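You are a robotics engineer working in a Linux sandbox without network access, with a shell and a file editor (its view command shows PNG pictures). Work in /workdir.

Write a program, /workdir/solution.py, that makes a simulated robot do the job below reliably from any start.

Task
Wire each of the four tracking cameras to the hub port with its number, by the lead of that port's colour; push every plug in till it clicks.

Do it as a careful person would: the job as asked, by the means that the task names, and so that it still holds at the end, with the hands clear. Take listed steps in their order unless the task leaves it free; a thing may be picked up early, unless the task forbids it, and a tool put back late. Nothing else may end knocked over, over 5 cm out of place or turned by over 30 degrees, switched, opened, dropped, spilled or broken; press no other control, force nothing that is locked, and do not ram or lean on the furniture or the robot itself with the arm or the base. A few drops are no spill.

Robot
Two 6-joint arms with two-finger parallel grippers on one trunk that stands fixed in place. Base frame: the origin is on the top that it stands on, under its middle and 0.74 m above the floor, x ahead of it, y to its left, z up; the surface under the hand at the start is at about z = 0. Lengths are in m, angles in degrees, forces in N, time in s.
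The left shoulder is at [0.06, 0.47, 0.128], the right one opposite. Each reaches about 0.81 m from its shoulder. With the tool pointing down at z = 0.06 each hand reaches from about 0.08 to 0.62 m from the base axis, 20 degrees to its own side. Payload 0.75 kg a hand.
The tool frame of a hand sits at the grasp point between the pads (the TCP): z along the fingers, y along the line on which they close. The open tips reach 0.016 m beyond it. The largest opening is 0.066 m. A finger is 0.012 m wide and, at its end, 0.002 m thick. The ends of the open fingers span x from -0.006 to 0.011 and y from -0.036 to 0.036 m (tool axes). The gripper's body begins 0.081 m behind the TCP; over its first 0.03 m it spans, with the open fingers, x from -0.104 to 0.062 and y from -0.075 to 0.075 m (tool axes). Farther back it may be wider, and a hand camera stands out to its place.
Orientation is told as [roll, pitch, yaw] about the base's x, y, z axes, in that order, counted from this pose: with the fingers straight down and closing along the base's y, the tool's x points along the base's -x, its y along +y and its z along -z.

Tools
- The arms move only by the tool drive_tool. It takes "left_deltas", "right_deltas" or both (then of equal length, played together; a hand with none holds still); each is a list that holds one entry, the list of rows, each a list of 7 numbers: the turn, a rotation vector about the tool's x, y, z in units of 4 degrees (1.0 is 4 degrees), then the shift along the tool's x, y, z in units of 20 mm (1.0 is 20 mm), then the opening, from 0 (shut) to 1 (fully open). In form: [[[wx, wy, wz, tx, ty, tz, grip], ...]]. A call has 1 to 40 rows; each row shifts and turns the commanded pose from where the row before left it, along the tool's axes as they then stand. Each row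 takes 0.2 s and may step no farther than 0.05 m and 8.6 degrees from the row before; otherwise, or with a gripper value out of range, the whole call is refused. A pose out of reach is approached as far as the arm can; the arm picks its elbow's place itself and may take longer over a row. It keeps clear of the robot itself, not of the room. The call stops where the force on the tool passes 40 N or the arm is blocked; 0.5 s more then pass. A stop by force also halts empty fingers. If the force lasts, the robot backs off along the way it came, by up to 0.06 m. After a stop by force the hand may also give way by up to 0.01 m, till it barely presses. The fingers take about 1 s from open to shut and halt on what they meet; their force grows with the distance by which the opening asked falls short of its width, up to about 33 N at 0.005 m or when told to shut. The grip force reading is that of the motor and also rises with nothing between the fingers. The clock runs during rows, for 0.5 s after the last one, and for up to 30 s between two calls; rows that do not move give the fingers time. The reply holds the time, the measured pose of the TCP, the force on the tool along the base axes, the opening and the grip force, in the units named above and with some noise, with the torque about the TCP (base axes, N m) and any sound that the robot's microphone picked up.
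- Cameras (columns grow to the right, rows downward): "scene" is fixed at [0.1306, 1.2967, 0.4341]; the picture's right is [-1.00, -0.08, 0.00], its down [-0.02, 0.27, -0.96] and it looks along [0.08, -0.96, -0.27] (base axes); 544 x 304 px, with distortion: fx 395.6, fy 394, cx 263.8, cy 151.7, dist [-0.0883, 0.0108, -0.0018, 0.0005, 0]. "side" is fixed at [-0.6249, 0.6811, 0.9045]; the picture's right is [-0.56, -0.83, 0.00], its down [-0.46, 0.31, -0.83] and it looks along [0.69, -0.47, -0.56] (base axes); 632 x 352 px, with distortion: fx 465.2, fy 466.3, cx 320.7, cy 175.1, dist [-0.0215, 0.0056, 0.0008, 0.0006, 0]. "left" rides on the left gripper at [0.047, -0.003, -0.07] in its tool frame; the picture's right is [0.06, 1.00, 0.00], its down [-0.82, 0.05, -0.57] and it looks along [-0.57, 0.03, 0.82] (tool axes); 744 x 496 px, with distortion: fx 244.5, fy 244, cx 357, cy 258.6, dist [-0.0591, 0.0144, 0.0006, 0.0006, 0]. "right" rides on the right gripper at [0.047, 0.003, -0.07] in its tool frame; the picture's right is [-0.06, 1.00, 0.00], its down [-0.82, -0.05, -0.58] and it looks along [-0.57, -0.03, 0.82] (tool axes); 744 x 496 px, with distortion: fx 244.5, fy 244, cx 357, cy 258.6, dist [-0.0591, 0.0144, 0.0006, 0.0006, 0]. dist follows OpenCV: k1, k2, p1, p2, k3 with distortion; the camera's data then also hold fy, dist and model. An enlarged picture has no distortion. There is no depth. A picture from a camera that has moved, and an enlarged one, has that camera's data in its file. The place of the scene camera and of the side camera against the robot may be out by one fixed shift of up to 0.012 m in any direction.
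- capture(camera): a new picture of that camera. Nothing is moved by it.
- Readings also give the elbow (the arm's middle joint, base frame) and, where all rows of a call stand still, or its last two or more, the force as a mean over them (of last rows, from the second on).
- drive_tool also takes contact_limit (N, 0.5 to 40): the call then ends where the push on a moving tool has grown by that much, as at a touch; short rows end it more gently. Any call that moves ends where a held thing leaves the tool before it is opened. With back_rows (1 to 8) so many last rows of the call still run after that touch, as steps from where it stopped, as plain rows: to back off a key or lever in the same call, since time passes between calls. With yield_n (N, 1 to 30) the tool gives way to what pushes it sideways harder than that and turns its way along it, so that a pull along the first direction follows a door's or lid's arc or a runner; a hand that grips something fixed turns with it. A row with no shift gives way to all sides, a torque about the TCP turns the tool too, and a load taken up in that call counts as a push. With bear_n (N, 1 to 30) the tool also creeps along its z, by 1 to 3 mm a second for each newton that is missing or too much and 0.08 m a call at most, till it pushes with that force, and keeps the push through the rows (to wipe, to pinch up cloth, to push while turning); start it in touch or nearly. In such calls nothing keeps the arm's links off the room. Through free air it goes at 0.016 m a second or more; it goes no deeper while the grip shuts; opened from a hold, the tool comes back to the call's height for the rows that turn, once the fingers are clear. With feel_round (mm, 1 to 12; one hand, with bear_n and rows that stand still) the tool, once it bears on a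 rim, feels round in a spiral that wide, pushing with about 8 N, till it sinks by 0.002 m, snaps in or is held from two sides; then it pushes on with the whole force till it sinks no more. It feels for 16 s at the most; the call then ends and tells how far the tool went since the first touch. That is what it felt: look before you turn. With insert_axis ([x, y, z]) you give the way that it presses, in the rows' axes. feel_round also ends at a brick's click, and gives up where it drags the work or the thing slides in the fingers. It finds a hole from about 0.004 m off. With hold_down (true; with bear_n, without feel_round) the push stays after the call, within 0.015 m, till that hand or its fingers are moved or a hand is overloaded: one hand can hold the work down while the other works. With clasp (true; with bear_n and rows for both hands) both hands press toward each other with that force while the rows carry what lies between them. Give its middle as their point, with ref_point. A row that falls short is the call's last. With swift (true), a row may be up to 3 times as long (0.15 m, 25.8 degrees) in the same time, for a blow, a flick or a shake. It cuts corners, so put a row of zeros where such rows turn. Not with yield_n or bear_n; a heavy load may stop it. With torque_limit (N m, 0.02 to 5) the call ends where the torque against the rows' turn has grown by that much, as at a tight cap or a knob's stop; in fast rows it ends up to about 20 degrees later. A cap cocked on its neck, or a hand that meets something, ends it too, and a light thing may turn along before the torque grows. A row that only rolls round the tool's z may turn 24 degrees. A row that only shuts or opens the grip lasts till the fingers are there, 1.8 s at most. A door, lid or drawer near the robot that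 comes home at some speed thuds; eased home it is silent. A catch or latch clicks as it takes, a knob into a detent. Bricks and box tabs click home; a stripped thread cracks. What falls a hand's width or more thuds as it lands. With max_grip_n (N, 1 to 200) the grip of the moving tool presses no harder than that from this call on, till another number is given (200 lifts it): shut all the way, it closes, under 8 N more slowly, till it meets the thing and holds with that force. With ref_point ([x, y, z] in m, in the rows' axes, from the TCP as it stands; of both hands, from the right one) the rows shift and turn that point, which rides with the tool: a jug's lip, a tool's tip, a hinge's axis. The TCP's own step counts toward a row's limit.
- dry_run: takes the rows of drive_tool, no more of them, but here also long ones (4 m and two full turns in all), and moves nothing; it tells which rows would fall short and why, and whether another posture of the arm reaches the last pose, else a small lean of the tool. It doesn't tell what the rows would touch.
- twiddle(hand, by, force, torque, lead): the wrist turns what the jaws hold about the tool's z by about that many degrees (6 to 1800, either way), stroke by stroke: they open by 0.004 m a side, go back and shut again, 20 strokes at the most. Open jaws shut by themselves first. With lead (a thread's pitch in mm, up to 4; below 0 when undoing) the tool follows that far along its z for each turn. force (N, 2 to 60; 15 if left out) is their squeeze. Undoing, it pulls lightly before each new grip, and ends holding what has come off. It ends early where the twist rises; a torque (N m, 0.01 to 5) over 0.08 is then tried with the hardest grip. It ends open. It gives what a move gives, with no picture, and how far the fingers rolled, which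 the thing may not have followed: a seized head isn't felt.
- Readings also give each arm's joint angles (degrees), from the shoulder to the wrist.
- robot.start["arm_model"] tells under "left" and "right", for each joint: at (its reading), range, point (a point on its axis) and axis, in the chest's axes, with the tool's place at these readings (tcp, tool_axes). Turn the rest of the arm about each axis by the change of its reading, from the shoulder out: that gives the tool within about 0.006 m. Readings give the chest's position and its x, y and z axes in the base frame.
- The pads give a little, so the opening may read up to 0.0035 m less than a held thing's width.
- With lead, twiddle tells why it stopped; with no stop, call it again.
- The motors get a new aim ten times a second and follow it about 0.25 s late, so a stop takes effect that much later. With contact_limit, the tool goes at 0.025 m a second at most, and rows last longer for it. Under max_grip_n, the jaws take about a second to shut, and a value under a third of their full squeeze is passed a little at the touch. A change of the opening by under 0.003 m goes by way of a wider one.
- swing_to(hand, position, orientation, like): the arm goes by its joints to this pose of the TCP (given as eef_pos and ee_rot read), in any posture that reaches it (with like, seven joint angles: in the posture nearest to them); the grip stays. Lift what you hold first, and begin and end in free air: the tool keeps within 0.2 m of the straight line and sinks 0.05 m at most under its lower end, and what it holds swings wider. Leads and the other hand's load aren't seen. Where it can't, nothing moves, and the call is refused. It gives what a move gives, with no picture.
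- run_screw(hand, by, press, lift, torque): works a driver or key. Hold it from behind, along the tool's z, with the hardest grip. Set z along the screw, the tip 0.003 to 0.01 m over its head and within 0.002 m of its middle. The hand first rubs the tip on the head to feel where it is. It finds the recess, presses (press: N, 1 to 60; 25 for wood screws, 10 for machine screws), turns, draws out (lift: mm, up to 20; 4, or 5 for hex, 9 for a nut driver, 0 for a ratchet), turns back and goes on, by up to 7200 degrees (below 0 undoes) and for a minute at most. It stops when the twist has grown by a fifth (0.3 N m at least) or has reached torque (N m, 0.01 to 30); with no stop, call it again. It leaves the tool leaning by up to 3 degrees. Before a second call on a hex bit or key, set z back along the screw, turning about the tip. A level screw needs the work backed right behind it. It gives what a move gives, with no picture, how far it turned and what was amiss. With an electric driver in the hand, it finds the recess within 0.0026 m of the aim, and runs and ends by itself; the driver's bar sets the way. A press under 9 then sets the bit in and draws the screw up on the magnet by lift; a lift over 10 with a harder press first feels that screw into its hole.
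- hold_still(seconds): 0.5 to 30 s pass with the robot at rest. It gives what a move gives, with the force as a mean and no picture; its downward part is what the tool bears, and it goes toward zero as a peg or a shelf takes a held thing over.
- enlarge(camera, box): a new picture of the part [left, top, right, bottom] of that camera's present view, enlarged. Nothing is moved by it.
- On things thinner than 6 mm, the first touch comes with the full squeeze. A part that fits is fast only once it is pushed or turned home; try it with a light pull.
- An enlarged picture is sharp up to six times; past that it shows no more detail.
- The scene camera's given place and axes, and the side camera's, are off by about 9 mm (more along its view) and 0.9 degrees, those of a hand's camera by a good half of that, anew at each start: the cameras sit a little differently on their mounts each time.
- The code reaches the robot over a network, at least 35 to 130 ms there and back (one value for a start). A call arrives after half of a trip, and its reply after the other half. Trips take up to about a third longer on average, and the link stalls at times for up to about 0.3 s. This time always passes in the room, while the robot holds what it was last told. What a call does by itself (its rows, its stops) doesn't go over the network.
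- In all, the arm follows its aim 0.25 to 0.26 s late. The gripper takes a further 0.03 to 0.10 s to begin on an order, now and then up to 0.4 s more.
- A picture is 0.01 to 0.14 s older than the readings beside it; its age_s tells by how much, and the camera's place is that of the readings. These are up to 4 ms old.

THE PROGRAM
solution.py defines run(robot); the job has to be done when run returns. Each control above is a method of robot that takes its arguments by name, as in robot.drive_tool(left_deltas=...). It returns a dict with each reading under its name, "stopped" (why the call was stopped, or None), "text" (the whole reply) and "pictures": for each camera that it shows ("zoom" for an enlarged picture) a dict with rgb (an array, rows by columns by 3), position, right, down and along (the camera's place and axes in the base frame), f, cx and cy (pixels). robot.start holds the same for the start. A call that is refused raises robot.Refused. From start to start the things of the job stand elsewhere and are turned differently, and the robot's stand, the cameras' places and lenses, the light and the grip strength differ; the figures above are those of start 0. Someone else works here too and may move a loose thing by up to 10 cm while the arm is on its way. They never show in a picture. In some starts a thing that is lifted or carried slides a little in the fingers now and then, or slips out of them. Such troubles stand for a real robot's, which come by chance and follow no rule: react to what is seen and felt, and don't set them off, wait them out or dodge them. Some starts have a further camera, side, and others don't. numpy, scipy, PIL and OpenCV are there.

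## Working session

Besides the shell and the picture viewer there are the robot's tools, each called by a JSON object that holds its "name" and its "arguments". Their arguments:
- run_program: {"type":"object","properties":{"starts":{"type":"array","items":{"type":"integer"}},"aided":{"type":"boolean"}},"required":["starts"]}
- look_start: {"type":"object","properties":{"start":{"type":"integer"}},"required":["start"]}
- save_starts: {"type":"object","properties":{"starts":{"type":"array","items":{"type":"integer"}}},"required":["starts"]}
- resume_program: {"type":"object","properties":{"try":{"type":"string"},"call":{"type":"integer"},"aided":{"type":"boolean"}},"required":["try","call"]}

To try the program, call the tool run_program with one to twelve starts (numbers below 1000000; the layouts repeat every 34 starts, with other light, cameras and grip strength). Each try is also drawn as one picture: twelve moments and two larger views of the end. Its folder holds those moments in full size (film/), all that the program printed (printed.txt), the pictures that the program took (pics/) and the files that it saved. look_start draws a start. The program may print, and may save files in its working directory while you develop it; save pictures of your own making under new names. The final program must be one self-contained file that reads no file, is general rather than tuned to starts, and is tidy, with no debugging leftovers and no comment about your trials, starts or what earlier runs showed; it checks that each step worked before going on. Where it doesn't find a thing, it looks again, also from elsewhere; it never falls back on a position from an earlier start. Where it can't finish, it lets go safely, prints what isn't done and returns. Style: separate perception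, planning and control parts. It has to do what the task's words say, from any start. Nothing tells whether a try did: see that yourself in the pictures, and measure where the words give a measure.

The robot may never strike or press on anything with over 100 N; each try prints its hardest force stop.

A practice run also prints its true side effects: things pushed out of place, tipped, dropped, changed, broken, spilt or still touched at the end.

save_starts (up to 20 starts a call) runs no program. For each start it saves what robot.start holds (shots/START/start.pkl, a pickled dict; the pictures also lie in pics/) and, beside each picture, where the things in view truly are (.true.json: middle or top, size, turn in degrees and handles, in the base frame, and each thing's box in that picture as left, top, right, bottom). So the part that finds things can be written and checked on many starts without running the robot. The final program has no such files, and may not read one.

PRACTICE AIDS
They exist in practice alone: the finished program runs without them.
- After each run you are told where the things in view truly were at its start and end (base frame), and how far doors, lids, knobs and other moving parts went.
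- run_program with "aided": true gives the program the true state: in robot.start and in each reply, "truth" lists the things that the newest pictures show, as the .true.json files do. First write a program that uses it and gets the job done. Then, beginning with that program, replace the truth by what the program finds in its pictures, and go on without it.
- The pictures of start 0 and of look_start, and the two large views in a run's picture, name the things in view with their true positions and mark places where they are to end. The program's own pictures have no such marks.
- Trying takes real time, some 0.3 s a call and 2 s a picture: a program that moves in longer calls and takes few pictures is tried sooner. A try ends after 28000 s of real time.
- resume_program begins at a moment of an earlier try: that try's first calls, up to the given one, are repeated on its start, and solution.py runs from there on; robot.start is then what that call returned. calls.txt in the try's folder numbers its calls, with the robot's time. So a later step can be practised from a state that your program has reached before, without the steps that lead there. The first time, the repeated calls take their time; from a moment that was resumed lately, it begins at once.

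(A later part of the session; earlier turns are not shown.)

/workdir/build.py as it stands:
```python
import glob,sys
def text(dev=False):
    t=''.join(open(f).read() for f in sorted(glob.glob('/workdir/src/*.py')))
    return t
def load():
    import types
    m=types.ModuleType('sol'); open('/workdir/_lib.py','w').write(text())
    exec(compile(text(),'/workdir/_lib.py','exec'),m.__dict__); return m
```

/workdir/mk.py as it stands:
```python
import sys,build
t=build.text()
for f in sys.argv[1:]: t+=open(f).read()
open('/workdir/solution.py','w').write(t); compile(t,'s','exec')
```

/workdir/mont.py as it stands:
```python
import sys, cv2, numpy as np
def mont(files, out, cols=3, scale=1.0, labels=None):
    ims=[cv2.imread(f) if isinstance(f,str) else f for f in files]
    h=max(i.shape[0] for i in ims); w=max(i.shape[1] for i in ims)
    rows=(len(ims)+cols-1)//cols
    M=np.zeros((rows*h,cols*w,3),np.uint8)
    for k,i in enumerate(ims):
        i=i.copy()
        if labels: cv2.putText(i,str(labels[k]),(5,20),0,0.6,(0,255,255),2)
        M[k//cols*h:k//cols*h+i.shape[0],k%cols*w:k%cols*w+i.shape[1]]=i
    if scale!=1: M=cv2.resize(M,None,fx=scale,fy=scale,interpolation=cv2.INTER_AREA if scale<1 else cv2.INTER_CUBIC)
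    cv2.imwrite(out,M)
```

```bash
cd /workdir && cat src/f_reach.py src/g_room.py src/h_plan.py
```

```text
# ======================================================================== planning

TOOL_DOWN = np.diag([-1.0, 1.0, -1.0])
UP = np.array([0.0, 0.0, 1.0])


def tool_turn(yaw, pitch, roll=0.0):
    """A tool that faces `yaw`, its fingers leaning forward by `pitch` and left by `roll`."""
    return Rotation.from_euler("ZXY", (yaw, roll, -pitch), degrees=True).as_matrix() @ TOOL_DOWN


def tool_angles(tool):
    yaw, roll, pitch = Rotation.from_matrix(tool[:3, :3] @ TOOL_DOWN).as_euler("ZXY", degrees=True)
    return np.array([yaw, -pitch, roll])


class ArmModel:
    """Which poses an arm reaches with its elbow up and room to spare in every joint."""

    JOINTS = [0, 1, 3, 4, 5, 6]
    SPARE_REACH, SPARE_ANGLE, LEAST_WRIST_BEND = 0.022, 6.0, 18.0

    def __init__(self, start, name):
        self.name = name
        model = start["arm_model"][name]
        chest = pose(start["chest position"], np.array(start["chest axes"]).T)
        self.at, self.limits = np.array(model["at"]), np.array(model["range"])
        self.points = apply(chest, model["point"])
        self.axes = unit(np.array(model["axis"]) @ chest[:3, :3].T)
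        self.tool = chest @ pose(model["tcp"], np.array(model["tool_axes"]).T)
        self.shoulder, elbow, wrist = self.points[[1, 3, 5]]
        self.wrist = apply(inverse(self.tool), wrist)
        self.reach = (np.linalg.norm(elbow - self.shoulder) + np.linalg.norm(wrist - elbow)
                      - self.SPARE_REACH)

    def forward(self, joints):
        """The tool's pose at these joint angles, and its Jacobian."""
        chain, axes, points = np.eye(4), [], []
        for j in self.JOINTS:
            axes.append(chain[:3, :3] @ self.axes[j])
            points.append(apply(chain, self.points[j]))
            turn = cv2.Rodrigues(self.axes[j] * np.radians(joints[j] - self.at[j]))[0]
            chain = chain @ pose(self.points[j] - turn @ self.points[j], turn)
        tool = chain @ self.tool
        return tool, np.vstack([np.cross(axes, tool[:3, 3] - points).T, np.transpose(axes)])

    def bearing(self, tool):
        way = apply(tool, self.wrist) - self.shoulder
        return float(np.degrees(np.arctan2(way[1], way[0])))

    def angles(self, tool):
        """Yaw, pitch and roll of a tool, the yaw counted so that the last joint does not wrap."""
        angles, bearing = tool_angles(tool), self.bearing(tool)
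        angles[0] = bearing + wrap(angles[0] - bearing)
        return angles

    def spare_reach(self, tool):
        return self.reach - np.linalg.norm(apply(tool, self.wrist) - self.shoulder)

    def posture(self, tool):
        """Joint angles that give this tool pose, or None."""
        if self.spare_reach(tool) < 0:
            return None
        sense, bearing = self.axes[0, 2], self.bearing(tool)
        joints = np.array([sense * bearing, 0, 0, 100, 0, 70,
                           sense * wrap(bearing - tool_angles(tool)[0])], float)
        for _ in range(25):
            reached, jacobian = self.forward(joints)
            error = np.r_[(tool - reached)[:3, 3],
                          np.radians(turn_vector(tool[:3, :3] @ reached[:3, :3].T))]
            if np.linalg.norm(error) < 1e-3:
                room = np.minimum(joints - self.limits[:, 0], self.limits[:, 1] - joints)
                fits = room[self.JOINTS].min() > self.SPARE_ANGLE and joints[3] > 30
                return joints if fits and joints[5] > self.LEAST_WRIST_BEND else None
            step = np.linalg.solve(jacobian.T @ jacobian + 1e-5 * np.eye(6), jacobian.T @ error)
            joints[self.JOINTS] += np.degrees(step * min(1.0, 0.5 / np.abs(step).max()))
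        return None

    def reaches(self, *tools, spare=0.0):
        return (all(self.spare_reach(tool) >= spare for tool in tools)
                and all(self.posture(tool) is not None for tool in tools))

    def drawn_in(self, tool):
        """A pose moved level toward the shoulder, if need be, until it is within reach."""
        way = unit((self.shoulder - apply(tool, self.wrist)) * (1, 1, 0))
        for _ in range(40):
            if self.spare_reach(tool) < 0:
                tool = shifted(tool, 0.005 * way)
        return tool

    def between(self, start, end, step, turn):
        """Poses evenly spaced along the straight way from `start`, ending at `end`."""
        angles = self.angles(start), self.angles(end)
        count = max(1, int(np.ceil(max(distance(start, end) / step,
                                       np.linalg.norm(angles[1] - angles[0]) / turn))))
        return [pose(place, tool_turn(*turns)) for place, turns in
                zip(np.linspace(start[:3, 3], end[:3, 3], count + 1), np.linspace(*angles, count + 1))][1:]

    def route(self, start, goal, height, keep_off=None):
        """Poses that rise to `height`, cross over round the arm's own foot and sink to `goal`.

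        `keep_off` moves a pose of the crossing away from the rail.
        """
        ends = [shifted(tool, max(height - tool[2, 3], 0) * UP) for tool in (start, goal)]
        if keep_off is not None:
            ends = [keep_off(tool) for tool in ends]
        radius = min(0.22, *(np.linalg.norm((tool[:3, 3] - self.shoulder)[:2]) for tool in ends))
        way = []
        for tool in ends[:1] + self.between(*ends, 0.036, 6.5):
            out = (tool[:3, 3] - self.shoulder) * (1, 1, 0)
            way.append(self.drawn_in(shifted(tool, max(radius - np.linalg.norm(out), 0) * unit(out))))
        return way + [goal]


# ------------------------------------------------------------------------ the things on the table

class Socket:
    """A socket: where it roughly is, and where each hand has seen it from close by."""

    def __init__(self, colour, rough):
        self.colour, self.rough = colour, rough
        self.close = {}
        self.filled, self.tries = False, 0

    def level(self, name):
        """Its pose for a hand, upright and square to the rail."""
        return pose(self.close.get(name, self.rough)[:3, 3], self.rough[:3, :3])


class Plug:
    """A loose plug as last seen."""

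    def __init__(self, colour, place, score):
        self.colour, self.pose, self.score = colour, place, score
        self.covered = self.crowded = False


class Rail:
    """The row of cameras and the hub, put together from pictures of their sockets."""

    def __init__(self, pictures):
        """`pictures` holds, for each picture, its camera's place and its (colour, pose) finds."""
        groups = [np.array([socket[:3, 3] for _, socket in finds]) for _, finds in pictures]
        spread = np.vstack([group - group.mean(axis=0) for group in groups])
        slope = spread[:, 0] @ spread[:, 1] / (spread[:, 1] @ spread[:, 1] + 1e-3)
        turn = rot("z", -np.degrees(np.arctan(slope)))
        self.frame = pose(np.vstack(groups).mean(axis=0), turn)
        self.sockets = []
        for _, colour, place in sorted((np.linalg.norm(socket[:3, 3] - eye), colour, tuple(socket[:3, 3]))
                                       for eye, finds in pictures for colour, socket in finds):
            known = self.of(colour)
            if len(known) < 2 and all(abs(s.rough[1, 3] - place[1]) > 0.07 for s in known):
                self.sockets.append(Socket(colour, pose(place, turn)))

    def of(self, colour):
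        return sorted((s for s in self.sockets if s.colour == colour), key=lambda s: s.rough[1, 3])

    def gap(self, points):
        """How far points lie in front of the sockets."""
        return -apply(inverse(self.frame), points)[..., 0]

    def face_x(self, y):
        origin, normal = self.frame[:3, 3], self.frame[:3, 0]
        return origin[0] - (y - origin[1]) * normal[1] / normal[0]

    def keep_off(self, tool):
        return shifted(tool, -max(CARRY_GAP - self.gap(tool[:3, 3]), 0) * self.frame[:3, 0])


def gripper_points(opening):
    """Points on the outside of the gripper, in the tool frame."""
    half = opening / 2
    sections = np.array([(-0.003, 0.008, half + 0.003, 0.0165), (-0.015, 0.015, half + 0.018, -0.015),
                         (-0.028, 0.025, half + 0.034, -0.045)])
    sections = np.vstack([np.linspace(a, b, 4) for a, b in zip(sections, sections[1:])]
                         + [[(-0.022, 0.022, 0.075, z) for z in (-0.078, -0.1)],
                            [(-0.104, -0.06, 0.024, z) for z in (-0.081, -0.125)],
                            [(0.04, 0.062, 0.02, -0.06), (-0.04, 0.04, 0.04, -0.16)]])
    return np.array([(x, y, z) for front, back, side, z in sections
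                     for x in np.linspace(front, back, 3) for y in np.linspace(-side, side, 5)])


class Room:
    """What a gripper has to keep clear of: the rail, plugs already in, and the robot's own feet."""

    def __init__(self, rail, arms):
        self.rail = rail
        self.posts = [(np.zeros(2), 0.045, 0.6)]
        for arm in arms:
            self.posts += [(arm.shoulder[:2], 0.105, 0.011), (arm.shoulder[:2], 0.068, 0.17)]

    def clearance(self, name, tool, opening):
        points = apply(tool, gripper_points(opening))
        gaps = [np.maximum(np.linalg.norm(points[:, :2] - middle, axis=1) - radius, points[:, 2] - top)
                for middle, radius, top in self.posts]
        for socket in self.rail.sockets:
            local = apply(inverse(socket.level(name)), points)
            boxes = [((0.05, 0, 0.015), (0.05, 0.075, 0.06))]
            if socket.filled:
                boxes.append(((-0.03, 0, 0), (0.03, 0.009, 0.008)))
            gaps += [np.max(np.abs(local - middle) - half, axis=1) for middle, half in boxes]
        return float(np.min(gaps))


# ------------------------------------------------------------------------ grasps

HOVER = 0.07            # height over a grasp from which the plug is first looked at
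STAND_OFF = 0.042       # from a plug's nose to its socket, where lining up begins
CARRY_GAP = 0.11        # least distance from the rail at which a plug is carried or put down
LEAD_SPAN = 0.56        # how far apart a lead's plugs may be without a pull
ENTRY_PITCHES = (25, 31, 19, 37, 42)


class Grasp:
    """A way to hold a lying plug: by its sides (yaw 0 or 180) or end to end (yaw 90 or -90).

    End to end, the fingertips rest on the metal tip and the boot and pinch the top of the body.
    That needs no room beside the plug, and a change of pitch to `release_pitch` rolls it over.
    """

    def __init__(self, yaw, pitch, roll=0.0, release_pitch=None):
        self.yaw, self.pitch, self.roll = yaw, pitch, roll
        self.release_pitch = pitch if release_pitch is None else release_pitch
        self.endwise = abs(yaw) == 90
        self.width = BODY[0] if self.endwise else BODY[1]
        self.opening = self.width + (0.011 if self.endwise else 0.013)
        self.cost = abs(pitch - 25) / 25 + abs(roll) / 20 + 1.5 * self.endwise

    def tool(self, plug, lift=0.0, shallow=False):
        """The tool's pose at the grasp, or `lift` before it on the way in."""
        yaw = heading(plug) + self.yaw
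        turn = tool_turn(yaw, self.pitch, self.roll)
        tips = np.array([(0.008, side * (self.opening / 2 + 0.002), 0.0165) for side in (-1, 1)])
        middle = (0, 0, 0.0165) if self.endwise else (0.001, 0, 0.0135)
        depth = -0.004 if self.endwise else 0.002 if shallow and not self.roll else 0.006
        down = tool_turn(yaw, 0, self.roll)[:, 2]
        sink = (np.min((tips - middle) @ turn[2]) + depth) / -down[2]
        way_in = tool_turn(yaw, self.pitch / 3, self.roll)[:, 2]
        return pose(plug[:3, 3] - turn @ middle + sink * down - lift * way_in, turn)

    def released(self):
        return Grasp(self.yaw, self.release_pitch)


def seated(socket, gap=-TIP[0]):
    """The pose of a plug whose nose is `gap` short of a socket; all the way in by default."""
    return socket @ pose((-gap - NOSE, 0, 0))


class Planner:
    """Chooses hands, grasps and places to put plugs down."""

    def __init__(self, rail, arms):
        self.rail, self.arms, self.room = rail, arms, Room(rail, arms)
        self.entries = {}

    def entry_pitches(self, arm, socket):
        """The pitches at which an arm can push a plug into a socket."""
        place = socket.level(arm.name)
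        key = (arm.name, place.tobytes())
        if key not in self.entries:
            self.entries[key] = [pitch for pitch in ENTRY_PITCHES if arm.reaches(
                *(Grasp(0, pitch).tool(seated(place, gap)) for gap in (-0.02, STAND_OFF + 0.02)))]
        return self.entries[key]

    def clearance(self, arm, grasp, plug):
        return min(self.room.clearance(arm.name, grasp.tool(plug, lift), grasp.opening)
                   for lift in (0, 0.03))

    def feasible(self, arm, grasp, plug, spare=0.0, room=0.014):
        """Whether an arm can make a grasp, with so much reach and room to spare."""
        tool = grasp.tool(plug)
        return (arm.spare_reach(tool) >= spare and self.clearance(arm, grasp, plug) >= room
                and arm.reaches(tool, arm.drawn_in(grasp.tool(plug, HOVER))))

    def direct(self, plug, socket, spare=0.0):
        """The arm and grasp that take a plug straight to its socket, or None."""
        if on_side(plug):
            return None
        options = [(arm, Grasp(0, pitch, roll)) for arm in self.arms
                   for pitch in self.entry_pitches(arm, socket)
                   for roll in ((0,) if spare else (0, 9, -9, 17, -17))]
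        for arm, grasp in sorted(options, key=lambda option: option[1].cost):
            tool = grasp.tool(plug)
            if (arm.spare_reach(tool) >= spare and abs(arm.angles(tool)[0]) < 150
                    and self.feasible(arm, grasp, plug, spare, 0.014 + spare / 2)):
                return arm, grasp
        return None

    def shift(self, plug, socket, other_end):
        """The arm, grasp and place that bring a plug to where it can be taken directly, or None."""
        if on_side(plug):
            grasps = [Grasp(yaw, 40, release_pitch=-17) for yaw in (90, -90)]
        else:
            grasps = [Grasp(yaw, pitch, roll) for yaw in (0, 180) for pitch in (25, 12, 38)
                      for roll in (0, 15, -15)]
            grasps += [Grasp(yaw, pitch) for yaw in (90, -90) for pitch in (28, 36, 15)]

        def cost(option):
            short = (0.004 if option[1].endwise else 0.016) - self.clearance(*option, plug)
            return option[1].cost + (4 + 300 * short if short > 0 else 0)

        options = [(arm, grasp) for arm in self.arms for grasp in grasps
                   if self.feasible(arm, grasp, plug, room=-0.02)]
        for arm, grasp in sorted(options, key=cost)[:6]:
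            spot = self.spot(arm, grasp, plug, socket, other_end)
            if spot is not None:
                return arm, grasp, spot
        return None

    def spot(self, arm, grasp, plug, socket, other_end, around=None, clutter=()):
        """The best place to put down a plug taken from `plug`; near `around`, if that is given."""
        if around is None:
            x, y, yaw = np.meshgrid(np.arange(0.12, 0.45, 0.02), np.arange(-0.5, 0.5, 0.02),
                                    heading(plug) * np.array([1, 0.67, 0.33, 0]))
        else:
            steps = np.arange(-0.048, 0.0481, 0.008)
            x, y, yaw = np.meshgrid(around[0, 3] + steps, around[1, 3] + steps, heading(around))
        places, yaw = np.c_[x.ravel(), y.ravel(), np.full(x.size, plug[2, 3])], yaw.ravel()
        way = np.linalg.norm(places - (plug if around is None else around)[:3, 3], axis=1)
        cost = way + 0.0005 * np.abs(yaw - heading(plug)) + 0.2 * crowding(places, yaw, clutter)
        if other_end is not None:
            cost += 5 * np.maximum(np.linalg.norm(places - other_end, axis=1) - LEAD_SPAN + 0.04, 0)
        allowed = (self.rail.gap(places) > CARRY_GAP - 0.01) & ((way > 0.05) | (around is not None))
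        taken_at, release = arm.angles(grasp.tool(plug))[0], grasp.released()
        for i in np.flatnonzero(allowed)[np.argsort(cost[allowed])]:
            spot = pose(places[i], rot("z", yaw[i]))
            tool = release.tool(spot)
            if (arm.spare_reach(tool) > 0.01 and abs(arm.angles(tool)[0] - taken_at) < 135
                    and self.direct(spot, socket, 0.035 if around is None else 0.02)
                    and self.feasible(arm, release, spot)):
                return spot
        return None

    def next_task(self, plugs, most_tries):
        """The socket to fill next, its plug and where that lead's other end is; or None.

        Plugs near the rail go first, while no plug that is in hangs over them.
        """
        tasks = []
        for colour in COLOURS:
            sockets = self.rail.of(colour)
            empty = [s for s in sockets if not s.filled]
            loose = sorted((p for p in plugs if p.colour == colour), key=lambda p: -p.score)
            loose = sorted(loose[:len(empty)], key=lambda p: p.pose[1, 3])
            if len(loose) == 1:
                empty = [min(empty, key=lambda s: distance(s.rough, loose[0].pose))]
            for socket, plug in zip(empty, loose):
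                ends = [p.pose for p in loose if p is not plug] + [s.rough for s in sockets if s.filled]
                drags = len(loose) == 2 and distance(ends[0], socket.rough) > LEAD_SPAN
                cost = (min(self.rail.gap(plug.pose[:3, 3]), 0.25) + 0.06 * drags + 0.3 * plug.covered
                        + 0.1 * max(socket.tries - 2, 0))
                if socket.tries < most_tries:
                    tasks.append((cost, socket, plug, ends[0][:3, 3] if ends else None))
        return min(tasks, key=lambda task: task[0])[1:] if tasks else None


def crowding(places, yaws, clutter):
    """How much other leads would be in the way of a plug at each place, from 0 to 1."""
    if not len(clutter):
        return np.zeros(len(places))
    off = clutter[None] - places[:, None, :2]
    cos, sin = np.cos(np.radians(yaws))[:, None], np.sin(np.radians(yaws))[:, None]
    along, across = cos * off[..., 0] + sin * off[..., 1], cos * off[..., 1] - sin * off[..., 0]
    nearest = np.hypot(np.maximum(np.abs(along) - 0.02, 0), across).min(axis=1)
    return np.clip((0.03 - nearest) / 0.02, 0, 1)
```

```bash
cd /workdir && cat src/k_hand.py src/m_skills.py src/p_job.py
```

```text
# ======================================================================== control

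FULL_OPENING = 0.066
SAG = np.array([0.0, 0.0, 0.007])
TRAVEL_HEIGHT, CARRY_HEIGHT = 0.15, 0.08


class Hand:
    """One arm with its gripper and camera.

    The joints are soft, so every move is commanded as a step from the measured pose.
    """

    def __init__(self, robot, name):
        self.robot, self.name = robot, name
        self.side = 1.0 if name == "left" else -1.0
        self.arm = ArmModel(robot.start, name)
        self.gains = white_balance(robot.start["pictures"][name])
        self.grip, self.clicked = 1.0, False
        self.read(robot.start)
        self.aimed_turn = self.tool[:3, :3]
        # The camera in the tool frame: as the readings have it, and as it really sits.
        self.told_mount = inverse(self.tool) @ View(robot.start["pictures"][name], self.gains).pose
        self.mount = self.told_mount

    def read(self, reply):
        self.reply = reply
        self.tool = pose(reply[self.name + "_eef_pos"],
                         rot("xyz", reply[self.name + "_ee_rot"]) @ TOOL_DOWN)
        self.opening = reply[self.name + "_opening"]
        self.clicked |= any(sound in str(reply.get("heard")) for sound in ("snap", "click"))

    def holds(self):
        return self.grip == 0 and self.opening > 0.008

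    def look(self, around=None, width=None):
        """A new picture: the whole view, or `width` pixels round a point, enlarged."""
        if around is None:
            picture = self.robot.capture(camera=self.name)["pictures"][self.name]
        else:
            whole = View(self.robot.start["pictures"][self.name], self.gains)
            whole.place(self.tool @ self.mount)
            size = np.array([whole.width, whole.height])
            box = size * width / whole.width
            corner = np.clip(whole.project(around) - box / 2, 0, size - box)
            picture = self.robot.enlarge(camera=self.name, box=[
                int(v) for v in (*corner, *(corner + box))])["pictures"]["zoom"]
        view = View(picture, self.gains)
        self.tool = view.pose @ inverse(self.told_mount)
        view.place(self.tool @ self.mount)
        return view

    def calibrate(self, view):
        """Find how the camera sits from where it sees the fingertips; True if it saw them well."""
        seen_at, share = fit_fingers(view, self.tool, self.opening)
        if share < 0.7:
            return False
        self.mount = inverse(seen_at) @ view.pose
        view.place(self.tool @ self.mount)
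        return True

    def swing(self, tool):
        """Go by the joints to a pose in free air, into the elbow-up posture."""
        angles = Rotation.from_matrix(tool[:3, :3] @ TOOL_DOWN).as_euler("xyz", degrees=True)
        self.read(self.robot.swing_to(hand=self.name, position=(tool[:3, 3] + SAG).tolist(),
                                      orientation=angles.tolist(),
                                      like=self.arm.posture(tool).tolist()))
        self.aimed_turn = tool[:3, :3]

    def drive(self, rows, **options):
        """Play rows; True unless they were stopped."""
        rows = [[float(v) for v in (*row, self.grip)] for row in rows]
        for first in range(0, len(rows), 40):
            self.read(self.robot.drive_tool(**{self.name + "_deltas": [rows[first:first + 40]]},
                                            **options))
            if self.reply["stopped"]:
                self.aimed_turn = self.tool[:3, :3]
                return False
        return True

    def move(self, *tools, step=0.04, rest=1, **options):
        """Go through poses; True if the tool has come near the last one."""
        rows, last = [], self.tool
        for goal in tools:
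            for new in self.arm.between(last, goal, step, 7.0):
                spin = new[:3, :3] @ last[:3, :3].T
                rows.append(np.r_[self.aimed_turn.T @ turn_vector(spin) / 4,
                                  self.aimed_turn.T @ (new - last)[:3, 3] / 0.02])
                self.aimed_turn, last = spin @ self.aimed_turn, new
        return (self.drive(rows + [np.zeros(6)] * rest, **options)
                and distance(self.tool, tools[-1]) < 0.025)

    def travel(self, goal):
        """Take the empty hand over everything to a pose."""
        goal = self.arm.drawn_in(goal)
        if distance(self.tool, goal) < 0.04 and turn_between(self.tool, goal) < 15:
            return self.move(goal)
        return self.move(*self.arm.route(self.tool, goal, TRAVEL_HEIGHT))

    def carry(self, goal, rail):
        """Take a plug to a pose, low down and well in front of the rail."""
        return self.move(*self.arm.route(self.tool, goal, CARRY_HEIGHT, rail.keep_off)) and self.holds()

    def bear(self, way, force, rows, **options):
        """Creep along a direction for so many rows' time, until pushing with a force."""
        return self.drive([np.zeros(6)] * rows, bear_n=force,
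                          insert_axis=(self.aimed_turn.T @ way).tolist(), **options)

    def set_opening(self, opening):
        self.grip = float(np.clip(opening / FULL_OPENING, 0, 1))
        self.drive([np.zeros(6)])

    def back_away(self, length=0.05):
        """Draw the fingers back and up."""
        return self.move(shifted(self.tool, length * unit(UP - self.tool[:3, 2])), step=0.02, rest=0)

    def park(self):
        goal = pose((0.25, 0.42 * self.side, 0.22), tool_turn(0, 10))
        if distance(self.tool, goal) > 0.05 and not self.travel(goal):
            self.move(shifted(self.tool, max(0.2 - self.tool[2, 3], 0) * UP))
            self.swing(goal)


# ------------------------------------------------------------------------ looking for things

def look_down(hand, x, y):
    """A picture from above of the table round a place, or of as near it as the hand gets."""
    yaw = 0.5 * np.degrees(np.arctan2(y - hand.arm.shoulder[1], x + 0.2))
    turn = tool_turn(yaw, 12)
    hand.travel(pose((x, y, 0.22) - 0.04 * rot("z", yaw)[:, 0], turn))
    return hand.look()


def loose_plugs(view, rail, colours, middle, half_size):
    """The plugs that a picture shows lying round a place, without those that are plugged in."""
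    table = TableMap(view, pose(middle - BODY[2] / 2 * UP), half_size)
    plugs = []
    for colour in colours:
        taken = [seated(s.rough)[:3, 3] - view.eye for s in rail.of(colour) if s.filled]
        for score, place in table.plugs(colour):
            sight = unit(place[:3, 3] - view.eye)
            gap = rail.gap(place[:3, 3])
            if (gap > (-0.025 if score > 0.82 else 0.02)
                    and all(np.linalg.norm(np.cross(sight, way)) > 0.035 for way in taken)):
                plugs.append(Plug(colour, place, score))
    return plugs


def sight_plug(view, rail, plug, radius):
    """Bring a plug up to date from a close picture; False if that doesn't show it."""
    finds = loose_plugs(view, rail, [plug.colour], plug.pose[:3, 3], (radius, radius))
    for find in sorted(finds, key=lambda find: 2 * distance(find.pose, plug.pose) - find.score):
        fitted, seen = measure_lying(view, plug.colour, find.pose, on_side(plug.pose))
        if seen > 0.4:
            plug.pose, plug.score = fitted, 1 + seen
            plug.covered, plug.crowded = surroundings(view, plug.colour, fitted)
            return True
    return False


def sight_socket(hand, socket, pitch):
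    """Measure a socket from where the hand will line a plug up with it; False if it isn't seen."""
    hand.grip = 1.0
    for gap, lift in ((0.04, 0.02), (0.08, 0.04)):
        hand.travel(shifted(Grasp(0, pitch).tool(seated(socket.rough, gap)), lift * UP))
        view = hand.look()
        faces = [socket.rough @ pose((x, 0, 0)) for x in np.arange(-0.03, 0.031, 0.01)]
        for _, found in find_sockets(view, faces, 0.06, 0.045, [socket.colour]):
            fitted, seen = fit_socket(hand.look(found[:3, 3], 250), socket.colour, found,
                                      [0.01] * 3 + [5] * 3)
            socket.close[hand.name] = fitted if seen.mean() > 0.6 else found
            return True
    return False


# ------------------------------------------------------------------------ taking and putting down

def close_in(hand, rail, plug, grasp):
    """Bring the open fingers round a plug from the hover; False if it is lost from sight."""
    hand.move(grasp.tool(plug.pose, 0.028))
    before = plug.pose
    if not sight_plug(hand.look(plug.pose[:3, 3], 420), rail, plug, 0.045):
        return False
    if distance(before, plug.pose) > 0.015 or on_side(before) != on_side(plug.pose):
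        return False
    for lift in (0.018, 0.009):
        goal = grasp.tool(plug.pose, lift, plug.crowded)
        hand.move(goal, step=0.01, rest=0)
        if np.linalg.norm((hand.tool - goal)[:2, 3]) > 0.003:
            hand.move(grasp.tool(plug.pose, lift - 0.002, plug.crowded), rest=0)
    if grasp.endwise:
        hand.bear(-UP, 2, 5)
    else:
        hand.move(grasp.tool(plug.pose, -0.001, plug.crowded), step=0.004, rest=0, contact_limit=12)
    return True


def grip_plug(hand, plug, grasp):
    """Shut the fingers and lift. Returns the plug's pose in the tool frame, or None."""
    held = inverse(hand.tool) @ plug.pose
    hand.set_opening(0)
    narrow = not grasp.endwise and hand.opening < grasp.width - 0.0022
    if narrow and hand.holds():
        plug.pose = pose(plug.pose[:3, 3], rot("z", heading(plug.pose)) @ rot("x", 90))
    if narrow or not -0.005 < hand.opening - grasp.width < 0.0015:
        hand.set_opening(grasp.opening)
        hand.back_away()
        return None
    hand.back_away(0.04)
    return pose(held[:3, 3] * (1, 0, 1), tool_turn(grasp.yaw, grasp.pitch).T) if hand.holds() else None


def set_down(hand, tool):
    """Lower what the hand holds from above a pose until it rests, and let go."""
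    hand.move(shifted(tool, 0.016 * UP), step=0.02, rest=0)
    hand.bear(-UP, 2, 9)
    hand.set_opening(hand.opening + 0.013)
    hand.back_away()


# ------------------------------------------------------------------------ plugging in

class Entry:
    """One go at pushing a held plug into its socket."""

    def __init__(self, hand, socket, held):
        self.hand, self.colour, self.held = hand, socket.colour, held
        self.seen = socket.close[hand.name]
        self.mouth = self.seen[:3, 3]
        self.level = rot("z", (heading(self.seen) + heading(socket.rough)) / 2)
        self.way = self.level[:, 0]

    def nose(self):
        return apply(self.hand.tool @ self.held, (NOSE, 0, 0))

    def offset(self):
        """How far the nose is in, left of and above the socket's middle."""
        return (self.nose() - self.mouth) @ self.level

    def tool(self, gap):
        return pose(self.mouth - gap * self.way, self.seen[:3, :3]) @ inverse(
            self.held @ pose((NOSE, 0, 0)))

    def sight(self, plug_too):
        """Measure the socket against the plug; False if the plug is not made out."""
        hand = self.hand
        view = hand.look(apply(hand.tool @ self.held, (0.012, 0, 0)), 300)
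        if plug_too:
            plug = measure_held(view, self.colour, hand.tool @ self.held)
            if plug is None:
                return False
            self.held = inverse(hand.tool) @ plug
        fitted, seen = fit_socket(view, self.colour, self.seen, [0.0015, 0.004, 0.004, 0.5, 0.5, 0.5],
                                  0.003, hidden_by_hand(view, hand.tool @ self.held))
        if seen[:, :2].sum() > 1.5 and seen[:, 2:].sum() > 1.5:
            self.seen = pose(fitted[:3, 3], self.seen[:3, :3])
            # The readings tilt what the camera sees; the socket's true axis is level.
            self.mouth = self.nose() - self.level @ apply(inverse(self.seen), self.nose())
        return True

    def has_room(self):
        """Whether the plug, as it is held, goes home before the fingers meet the socket's face."""
        ahead = apply(inverse(self.held), gripper_points(self.hand.opening))
        return (ahead[ahead[:, 2] < 0.08, 0].max() < BODY[0] / 2 - 0.002
                and self.hand.arm.spare_reach(self.tool(-TIP[0])) > -0.012)

    def line_up(self):
        """Bring the nose from the stand-off to just before the socket; False if that fails."""
        if not self.sight(True) or not self.has_room():
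            return False
        self.hand.move(self.tool(0.03), step=0.01)
        if not self.sight(True) or not self.has_room():
            return False
        self.hand.move(self.tool(0.016), step=0.01)
        self.sight(False)
        for gap in (0.011, 0.008, 0.006, 0.005, 0.004):
            self.hand.move(self.tool(gap), step=0.01, rest=0)
            if gap < 0.01 and np.linalg.norm(self.offset()[1:]) < 0.0009:
                break
        return self.hand.holds()

    def push(self, force):
        length = TIP[0] - self.offset()[0] + force / 2000
        self.hand.move(shifted(self.hand.tool, length * self.way), step=0.0025, rest=0,
                       contact_limit=force)

    def holds_fast(self):
        """Whether the plug stays in under a light pull."""
        before = self.offset()[0]
        self.hand.bear(-self.way, 2, 6)
        return self.hand.holds() and before - self.offset()[0] < 0.0015

    def push_home(self, feel):
        """Push until the plug clicks, feeling round for the opening if asked; True if it is in."""
        hand = self.hand
        hand.clicked = False
        self.push(19)
        if feel and not hand.clicked and self.offset()[0] < TIP[0] / 2:
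            hand.bear(self.way, 16, 2, feel_round=4)
        if not hand.clicked and self.offset()[0] > TIP[0] / 3:
            self.push(26)
        depth = self.offset()[0]
        return depth > TIP[0] / 2 and (hand.clicked or (depth > TIP[0] - 0.003 and self.holds_fast()))


def plug_in(hand, rail, socket, held):
    """Carry a held plug to its socket and push it home; if that fails, it stays in the hand."""
    entry = Entry(hand, socket, held)
    if not hand.carry(entry.tool(STAND_OFF), rail):
        return False
    for attempt in range(3):
        if not entry.line_up():
            return False
        if entry.push_home(feel=attempt > 0):
            hand.set_opening(hand.opening + 0.014)
            hand.back_away()
            return sits_in_socket(hand.look(), socket.colour, entry.seen)
        hand.move(shifted(hand.tool, -(STAND_OFF + entry.offset()[0]) * entry.way), step=0.006)
        if not hand.holds():
            break
    return False


# ======================================================================== job

MOST_TRIES = 12         # of taking or moving a plug, for each socket
MOST_SEARCHES = 10


class Job:
    def __init__(self, robot):
        self.robot = robot
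        self.hands = {name: Hand(robot, name) for name in HANDS}
        self.rail = self.planner = None
        self.plugs = []

    def use(self, name):
        """A hand, with the other one out of its way."""
        for hand in self.hands.values():
            if hand.name != name:
                hand.park()
        return self.hands[name]

    def get_ready(self):
        """Bring both arms into their working posture and find how their cameras sit."""
        for hand in self.hands.values():
            hand.swing(pose((0.13, 0.3 * hand.side, 0.26), tool_turn(0, 0)))
        for hand in self.hands.values():
            for x, y, pitch in ((0.13, 0.3, 0), (0.17, 0.24, -10), (0.2, 0.3, -15)):
                hand.move(pose((x, y * hand.side, 0.26), tool_turn(0, pitch)))
                if hand.calibrate(hand.look()):
                    break

    def find_rail(self):
        """Look along the rail until both sockets of every colour are known."""
        pictures, blind = [], itertools.cycle((0.19, 0.32, 0.26, 0.38))
        for y, back in itertools.product((0.22, 0.36, 0.08, 0.46, 0.22), (0.14,)):
            for hand in self.hands.values():
                x = self.rail.face_x(y * hand.side) - back if self.rail else next(blind)
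                hand.travel(pose((max(x, 0.17 if y < 0.3 else 0.26), y * hand.side, 0.17),
                                 tool_turn(0, 36)))
                view = hand.look()
                faces = [pose((x, view.eye[1], 0.036), rot("z", yaw)) for yaw in (-7, 7)
                         for x in view.eye[0] + np.arange(0.1, 0.42, 0.02)]
                finds = find_sockets(view, faces, 0.42, 0.05)
                if finds:
                    pictures.append((view.eye, finds))
                    self.rail = Rail(pictures)
                if y > 0.3 or y < 0.1:
                    hand.park()
            if self.rail and len(self.rail.sockets) == 2 * len(COLOURS):
                break
        if self.rail:
            self.planner = Planner(self.rail, [hand.arm for hand in self.hands.values()])

    def missing(self):
        """The colours of which fewer plugs have been seen clearly than sockets are empty."""
        return [colour for colour in COLOURS
                if sum(p.colour == colour and p.score > 0.82 for p in self.plugs)
                < sum(not s.filled for s in self.rail.of(colour))]

    def note(self, plugs):
        """Add plugs to those known; of two sightings of one plug the clearer is kept."""
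        known, self.plugs = self.plugs + plugs, []
        for plug in sorted(known, key=lambda plug: -plug.score):
            if all(p.colour != plug.colour or distance(p.pose, plug.pose) > 0.06 for p in self.plugs):
                self.plugs.append(plug)

    def look_for_plugs(self, hand, x, y):
        view = look_down(hand, x, y)
        middle = np.array([*hand.tool[:2, 3], BODY[2] / 2])
        self.note(loose_plugs(view, self.rail, self.missing(), middle, (0.2, 0.3)))

    def search(self, offset):
        """Look over the table strip by strip until no plug is missing."""
        for y in (0.3, 0.08, 0.48):
            for name, hand in self.hands.items():
                first, last = 0.1 if y < 0.4 else 0.26, self.rail.face_x(y * hand.side) - 0.07
                for x in np.linspace(last, first, int(np.ceil(abs(last - first) / 0.14)) + 1):
                    if self.missing():
                        self.look_for_plugs(self.use(name), x + offset, (y - offset) * hand.side)

    def take(self, hand, plug, grasp, room):
        """Take a plug as planned. Returns its pose in the tool frame, or None to plan again."""
        planned_for, was_covered = plug.pose, plug.covered
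        hand.grip = grasp.opening / FULL_OPENING
        hand.travel(grasp.tool(plug.pose, HOVER))
        if not sight_plug(hand.look(), self.rail, plug, 0.13):
            self.plugs.remove(plug)
            self.look_for_plugs(hand, *planned_for[:2, 3])
            return None
        if (distance(planned_for, plug.pose) > 0.045 or on_side(plug.pose) != on_side(planned_for)
                or abs(wrap(heading(plug.pose) - heading(planned_for))) > 25
                or (plug.covered and not was_covered)
                or not self.planner.feasible(hand.arm, grasp, plug.pose, room=room)):
            return None
        if not close_in(hand, self.rail, plug, grasp):
            return None
        return grip_plug(hand, plug, grasp)

    def put_down(self, hand, plug, grasp, spot, socket, other_end):
        """Carry a plug to a place and set it down where no other lead lies."""
        release = grasp.released()
        if hand.carry(release.tool(spot, 0.055), self.rail):
            clutter = TableMap(hand.look(), pose(spot[:3, 3] - BODY[2] / 2 * UP), (0.1, 0.1)).clutter(
                plug.colour)
            free = self.planner.spot(hand.arm, grasp, plug.pose, socket, other_end, spot, clutter)
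            spot = spot if free is None else free
            hand.move(release.tool(spot, 0.04), rest=0)
            plug.pose, plug.covered = spot, False
        else:
            plug.pose = pose((*hand.tool[:2, 3], spot[2, 3]), spot[:3, :3])
        if hand.holds():
            set_down(hand, release.tool(plug.pose))

    def work_on(self, socket, plug, other_end):
        """One step toward filling a socket: measure it, move its plug within reach, or plug in."""
        socket.tries += 1
        direct = self.planner.direct(plug.pose, socket)
        if direct is None:
            plan = self.planner.shift(plug.pose, socket, other_end)
            if plan is None:
                self.plugs.remove(plug)
                return
            arm, grasp, spot = plan
            hand = self.use(arm.name)
            room = min(self.planner.clearance(arm, grasp, plug.pose) - 0.012, 0.006)
            if self.take(hand, plug, grasp, room) is not None:
                self.put_down(hand, plug, grasp, spot, socket, other_end)
            return
        arm, grasp = direct
        hand = self.use(arm.name)
        if arm.name not in socket.close:
            socket.tries -= sight_socket(hand, socket, grasp.pitch)
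            return
        held = self.take(hand, plug, grasp, 0.008)
        if held is None:
            return
        socket.filled = plug_in(hand, self.rail, socket, held)
        if hand.holds():
            spot = seated(socket.level(hand.name), CARRY_GAP)
            spot[2, 3] = plug.pose[2, 3]
            self.put_down(hand, plug, grasp, spot, socket, other_end)
        else:
            self.plugs.remove(plug)

    def wire(self):
        searches = 0
        while any(not s.filled and s.tries < MOST_TRIES for s in self.rail.sockets):
            task = self.planner.next_task(self.plugs, MOST_TRIES)
            if task is not None:
                self.work_on(*task)
            elif searches < MOST_SEARCHES:
                self.search((0, 0.04, -0.03)[searches % 3])
                searches += 1
            else:
                return

    def do(self):
        self.get_ready()
        self.find_rail()
        if self.rail is not None:
            self.wire()

    def finish(self):
        """Let go safely, take the hands clear and tell what is not done."""
        for hand in self.hands.values():
            if hand.holds():
                set_down(hand, hand.tool)
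            hand.grip = 1.0
            hand.park()
        for colour in COLOURS:
            filled = sum(s.filled for s in self.rail.of(colour)) if self.rail else 0
            if filled < 2:
                print(f"Not done: the {colour} lead has {filled} of its 2 plugs in.")


def run(robot):
    job = Job(robot)
    try:
        job.do()
    except robot.Refused as refusal:
        print("Stopped, as the robot refused a call:", refusal)
    job.finish()
```

```bash
cd /workdir && cat show.py dev.py; ls runs | tail -30
```

```text
from dev import *
import sys
run=sys.argv[1]; sel=eval(sys.argv[2]) if len(sys.argv)>2 else None
log,get=looks(run)
ims={}
for tag,kw in log:
    if 'view' not in kw: continue
    n=kw['view']['n']
    if sel is not None and n not in sel: continue
    if n not in ims:
        v=get(kw['view']); ims[n]=(v,bgr(v,0.7))
    v,im=ims[n]; v.place(kw['view']['pose'])
    if tag=='plug':
        p=kw['plug']; pts,_,_,_=S.plug_edges(S.apply(S.inverse(p),v.eye)); dots(im,v.project(S.apply(p,pts)),(255,0,255),0.8)
    if tag=='socket':
        dots(im,v.project(S.apply(kw['socket'],S.socket_edges()[0])),(0,255,255),0.8)
cols=int(sys.argv[3]) if len(sys.argv)>3 else 3
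sc=float(sys.argv[4]) if len(sys.argv)>4 else 0.8
mont([cv2.resize(ims[n][1],(744,496)) for n in sorted(ims)],'v/a.png',cols,sc,['%d %s'%(n,ims[n][0].file.split('/')[-1]) for n in sorted(ims)])
import build,json,cv2,pickle,glob,time,numpy as np
from mont import mont
np.set_printoptions(precision=4,suppress=True,linewidth=200)
S=build.load()
def pic(path):
    path=path.replace('.png','')
    d={k:(np.array(v) if isinstance(v,list) else v) for k,v in json.load(open(path+'.json')).items()}
    d['rgb']=cv2.imread(path+'.png')[...,::-1].copy(); return d
def view(path,hand=None):
    import os
    d=os.path.dirname(path); p=pic(path)
    if hand is None:
        hand='left' if 'left' in path else 'right' if 'right' in path else None
    if hand is None:
        hand='left' if False else 'right'
    return S.View(p,S.white_balance(pic(f'{d}/000_{hand}')))
def bgr(v,g=1.0): return (np.clip(v.rgb[...,::-1],0,1)**g*255).astype(np.uint8).copy()
def dots(im,uv,c=(0,255,255),r=1):
    for u in np.asarray(uv).reshape(-1,2): cv2.circle(im,(int(u[0]*8),int(u[1]*8)),int(r*8),c,-1,cv2.LINE_AA,3)
def desc(T): return '%s %s'%(np.round(T[:3,3]*1000,1),np.round(S.Rotation.from_matrix(T[:3,:3]).as_euler('xyz',degrees=True),1))
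def truth(start):
    out={}
    for f in glob.glob(f'/workdir/shots/{start%34}/pics/000_*.true.json'):
        for t in json.load(open(f))['things']:
            if 'plug' in t['name']: out[(t['name'].split()[0],tuple(t['centre']))]=t
    return [(k[0],np.array(k[1]),S.wrap(t['yaw']+90),t) for k,t in sorted(out.items())]
def looks(run):
    """views of a run's log in order, with calibrated poses"""
    import re
    files=sorted((f for f in glob.glob(f'{run}/pics/*.png') if not f.split('/')[-1].startswith('000')),key=lambda f:int(f.split('/')[-1].split('_')[0]))
    log=pickle.load(open(f'{run}/log.pkl','rb'))
    def get(d):
        v=view(files[d['n']],d['hand']); v.place(d['pose']); v.file=files[d['n']]; v.hand=d['hand']; return v
    return log,get
004_start0
005_start0
006_start0
007_start0
008_start1
008_start19
008_start27
008_start3
009_start1
010_start1
011_start0
011_start1
011_start10
011_start11
011_start2
011_start3
011_start4
011_start5
011_start6
011_start7
011_start8
011_start9
012_start1
012_start19
012_start2
012_start4
013_start1
013_start19
013_start2
013_start4
```

```bash
cd /workdir && python3 mk.py dbg.py && echo ok
```

```text
ok
```

{"name": "run_program", "arguments": {"starts": [1,0,3,19]}}

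```text
start 1: the program ran to its end; ended at 1061 s after 777 calls; force stops 2, the hardest at 40 N; side effects: none; picture: runs/014_start1/film.png
truly, at the start (base frame, m): blue lead middle [0.194, -0.16, 0.005]; blue plug middle [0.191, 0.158, 0.008], turned -10.0 degrees; blue plug middle [0.243, -0.477, 0.008], turned -169.0 degrees; red lead middle [0.149, -0.022, 0.003]; red plug middle [0.124, 0.296, 0.008], turned 3.0 degrees; red plug middle [0.166, -0.34, 0.008], turned -177.0 degrees; green lead middle [0.3, 0.088, 0.003]; green plug middle [0.293, 0.409, 0.008], turned 1.0 degrees; green plug middle [0.309, -0.233, 0.008], turned -179.0 degrees; yellow lead middle [0.359, -0.059, 0.003]; yellow plug middle [0.366, 0.263, 0.008], turned -1.0 degrees; yellow plug middle [0.351, -0.38, 0.008], turned 179.0 degrees
truly, at the end (base frame, m): blue lead middle [0.213, -0.127, 0.013]; blue plug middle [0.361, -0.105, 0.034], turned -90.0 degrees; blue plug middle [0.361, -0.245, 0.034], turned -90.0 degrees; red lead middle [0.137, 0.169, 0.007]; red plug middle [0.107, 0.449, 0.008], turned -18.0 degrees; red plug middle [0.357, 0.044, 0.033], turned -87.0 degrees; green lead middle [0.221, 0.123, 0.012]; green plug middle [0.361, 0.315, 0.034], turned -90.0 degrees; green plug middle [0.361, -0.056, 0.034], turned -88.0 degrees; yellow lead middle [0.341, -0.132, 0.008]; yellow plug middle [0.361, -0.005, 0.034], turned -90.0 degrees; yellow plug middle [0.327, -0.426, 0.008], turned -6.0 degrees
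Not done: the red lead has 1 of its 2 plugs in.
Not done: the yellow lead has 1 of its 2 plugs in.
{'search': 10, 'take': 36, 'gripfail': 18, 'down': 3, 'short': 2, 'miss': 3, 'silent': 1}

start 0: the program ran to its end; ended at 718 s after 500 calls; force stops 5, the hardest at 51 N; side effects: none; picture: runs/014_start0/film.png
truly, at the start (base frame, m): blue lead middle [0.161, -0.041, 0.003]; blue plug middle [0.189, 0.279, 0.008], turned -3.0 degrees; blue plug middle [0.127, -0.361, 0.008], turned 174.0 degrees; red lead middle [0.22, 0.048, 0.003]; red plug middle [0.201, 0.369, 0.008], turned 14.0 degrees; red plug middle [0.228, -0.274, 0.008], turned -178.0 degrees; green lead middle [0.314, 0.147, 0.003]; green plug middle [0.339, 0.467, 0.008], turned -4.0 degrees; green plug middle [0.291, -0.175, 0.008], turned 176.0 degrees; yellow lead middle [0.328, -0.023, 0.003]; yellow plug middle [0.355, 0.298, 0.008], turned -5.0 degrees; yellow plug middle [0.299, -0.343, 0.008], turned 175.0 degrees
truly, at the end (base frame, m): blue lead middle [0.181, 0.048, 0.004]; blue plug middle [0.099, 0.345, 0.008], turned 6.0 degrees; blue plug middle [0.397, -0.151, 0.008], turned -106.0 degrees; red lead middle [0.26, 0.184, 0.011]; red plug middle [0.411, 0.285, 0.034], turned -90.0 degrees; red plug middle [0.411, 0.145, 0.034], turned -90.0 degrees; green lead middle [0.271, 0.23, 0.013]; green plug middle [0.411, 0.415, 0.034], turned -89.0 degrees; green plug middle [0.412, 0.045, 0.034], turned -90.0 degrees; yellow lead middle [0.273, -0.071, 0.013]; yellow plug middle [0.411, 0.095, 0.034], turned -90.0 degrees; yellow plug middle [0.411, -0.275, 0.034], turned -90.0 degrees
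Not done: the blue lead has 1 of its 2 plugs in.
{'search': 2, 'take': 30, 'miss': 6, 'down': 3, 'silent': 1, 'short': 49, 'gripfail': 7}

start 3: the program ran to its end; ended at 1151 s after 827 calls; force stops 1, the hardest at 40 N; side effects: none; picture: runs/014_start3/film.png
truly, at the start (base frame, m): blue lead middle [0.05, 0.012, 0.003]; blue plug middle [0.0, 0.329, 0.008], turned 9.0 degrees; blue plug middle [0.099, -0.306, 0.008], turned -171.0 degrees; red lead middle [0.124, 0.011, 0.003]; red plug middle [0.107, 0.332, 0.008], turned 3.0 degrees; red plug middle [0.144, -0.309, 0.008], turned -177.0 degrees; green lead middle [0.271, 0.135, 0.003]; green plug middle [0.241, 0.454, 0.008], turned 6.0 degrees; green plug middle [0.304, -0.186, 0.008], turned -174.0 degrees; yellow lead middle [0.245, -0.066, 0.003]; yellow plug middle [0.22, 0.253, 0.008], turned 9.0 degrees; yellow plug middle [0.243, -0.387, 0.008], turned 179.0 degrees
truly, at the end (base frame, m): blue lead middle [0.088, 0.042, 0.012]; blue plug middle [-0.003, 0.331, 0.008], turned -3.0 degrees; blue plug middle [0.309, -0.143, 0.035], turned -96.0 degrees; red lead middle [0.095, 0.252, 0.009]; red plug middle [0.139, 0.488, 0.008], turned -46.0 degrees; red plug middle [0.311, 0.145, 0.034], turned -90.0 degrees; green lead middle [0.145, 0.228, 0.007]; green plug middle [0.215, 0.499, 0.008], turned -55.0 degrees; green plug middle [0.312, 0.045, 0.034], turned -90.0 degrees; yellow lead middle [0.141, -0.082, 0.009]; yellow plug middle [0.217, 0.183, 0.008], turned -42.0 degrees; yellow plug middle [0.311, -0.275, 0.034], turned -90.0 degrees
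Not done: the red lead has 1 of its 2 plugs in.
Not done: the green lead has 1 of its 2 plugs in.
Not done: the blue lead has 1 of its 2 plugs in.
{'search': 10, 'take': 49, 'gripfail': 16, 'miss': 1, 'short': 88, 'down': 6}

start 19: the program ran to its end; ended at 1256 s after 856 calls; force stops 5, the hardest at 40 N; side effects: none; picture: runs/014_start19/film.png
truly, at the start (base frame, m): blue lead middle [0.182, -0.049, 0.011]; blue plug middle [0.198, 0.265, 0.009], turned -77.0 degrees; blue plug middle [0.152, -0.361, 0.009], turned -3.0 degrees; red lead middle [0.182, 0.079, 0.003]; red plug middle [0.177, 0.397, 0.008], turned -7.0 degrees; red plug middle [0.184, -0.24, 0.008], turned 174.0 degrees; green lead middle [0.334, 0.17, 0.003]; green plug middle [0.303, 0.487, 0.008], turned 6.0 degrees; green plug middle [0.351, -0.149, 0.008], turned -177.0 degrees; yellow lead middle [0.307, -0.098, 0.004]; yellow plug middle [0.321, 0.223, 0.008], turned 3.0 degrees; yellow plug middle [0.28, -0.417, 0.008], turned 175.0 degrees
truly, at the end (base frame, m): blue lead middle [0.16, -0.147, 0.013]; blue plug middle [0.36, -0.055, 0.034], turned 90.0 degrees; blue plug middle [0.147, -0.423, 0.008], turned 11.0 degrees; red lead middle [0.141, 0.16, 0.005]; red plug middle [0.173, 0.462, 0.008], turned -12.0 degrees; red plug middle [0.267, -0.013, 0.011], turned -102.0 degrees; green lead middle [0.247, 0.141, 0.013]; green plug middle [0.361, 0.365, 0.034], turned -90.0 degrees; green plug middle [0.164, 0.005, 0.014], turned -40.0 degrees; yellow lead middle [0.216, -0.129, 0.014]; yellow plug middle [0.361, 0.045, 0.034], turned -90.0 degrees; yellow plug middle [0.361, -0.325, 0.034], turned -90.0 degrees
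Not done: the red lead has 0 of its 2 plugs in.
Not done: the green lead has 1 of its 2 plugs in.
Not done: the blue lead has 1 of its 2 plugs in.
{'search': 7, 'take': 60, 'down': 10, 'miss': 10, 'short': 83, 'heldfail': 3, 'gripfail': 14}
```

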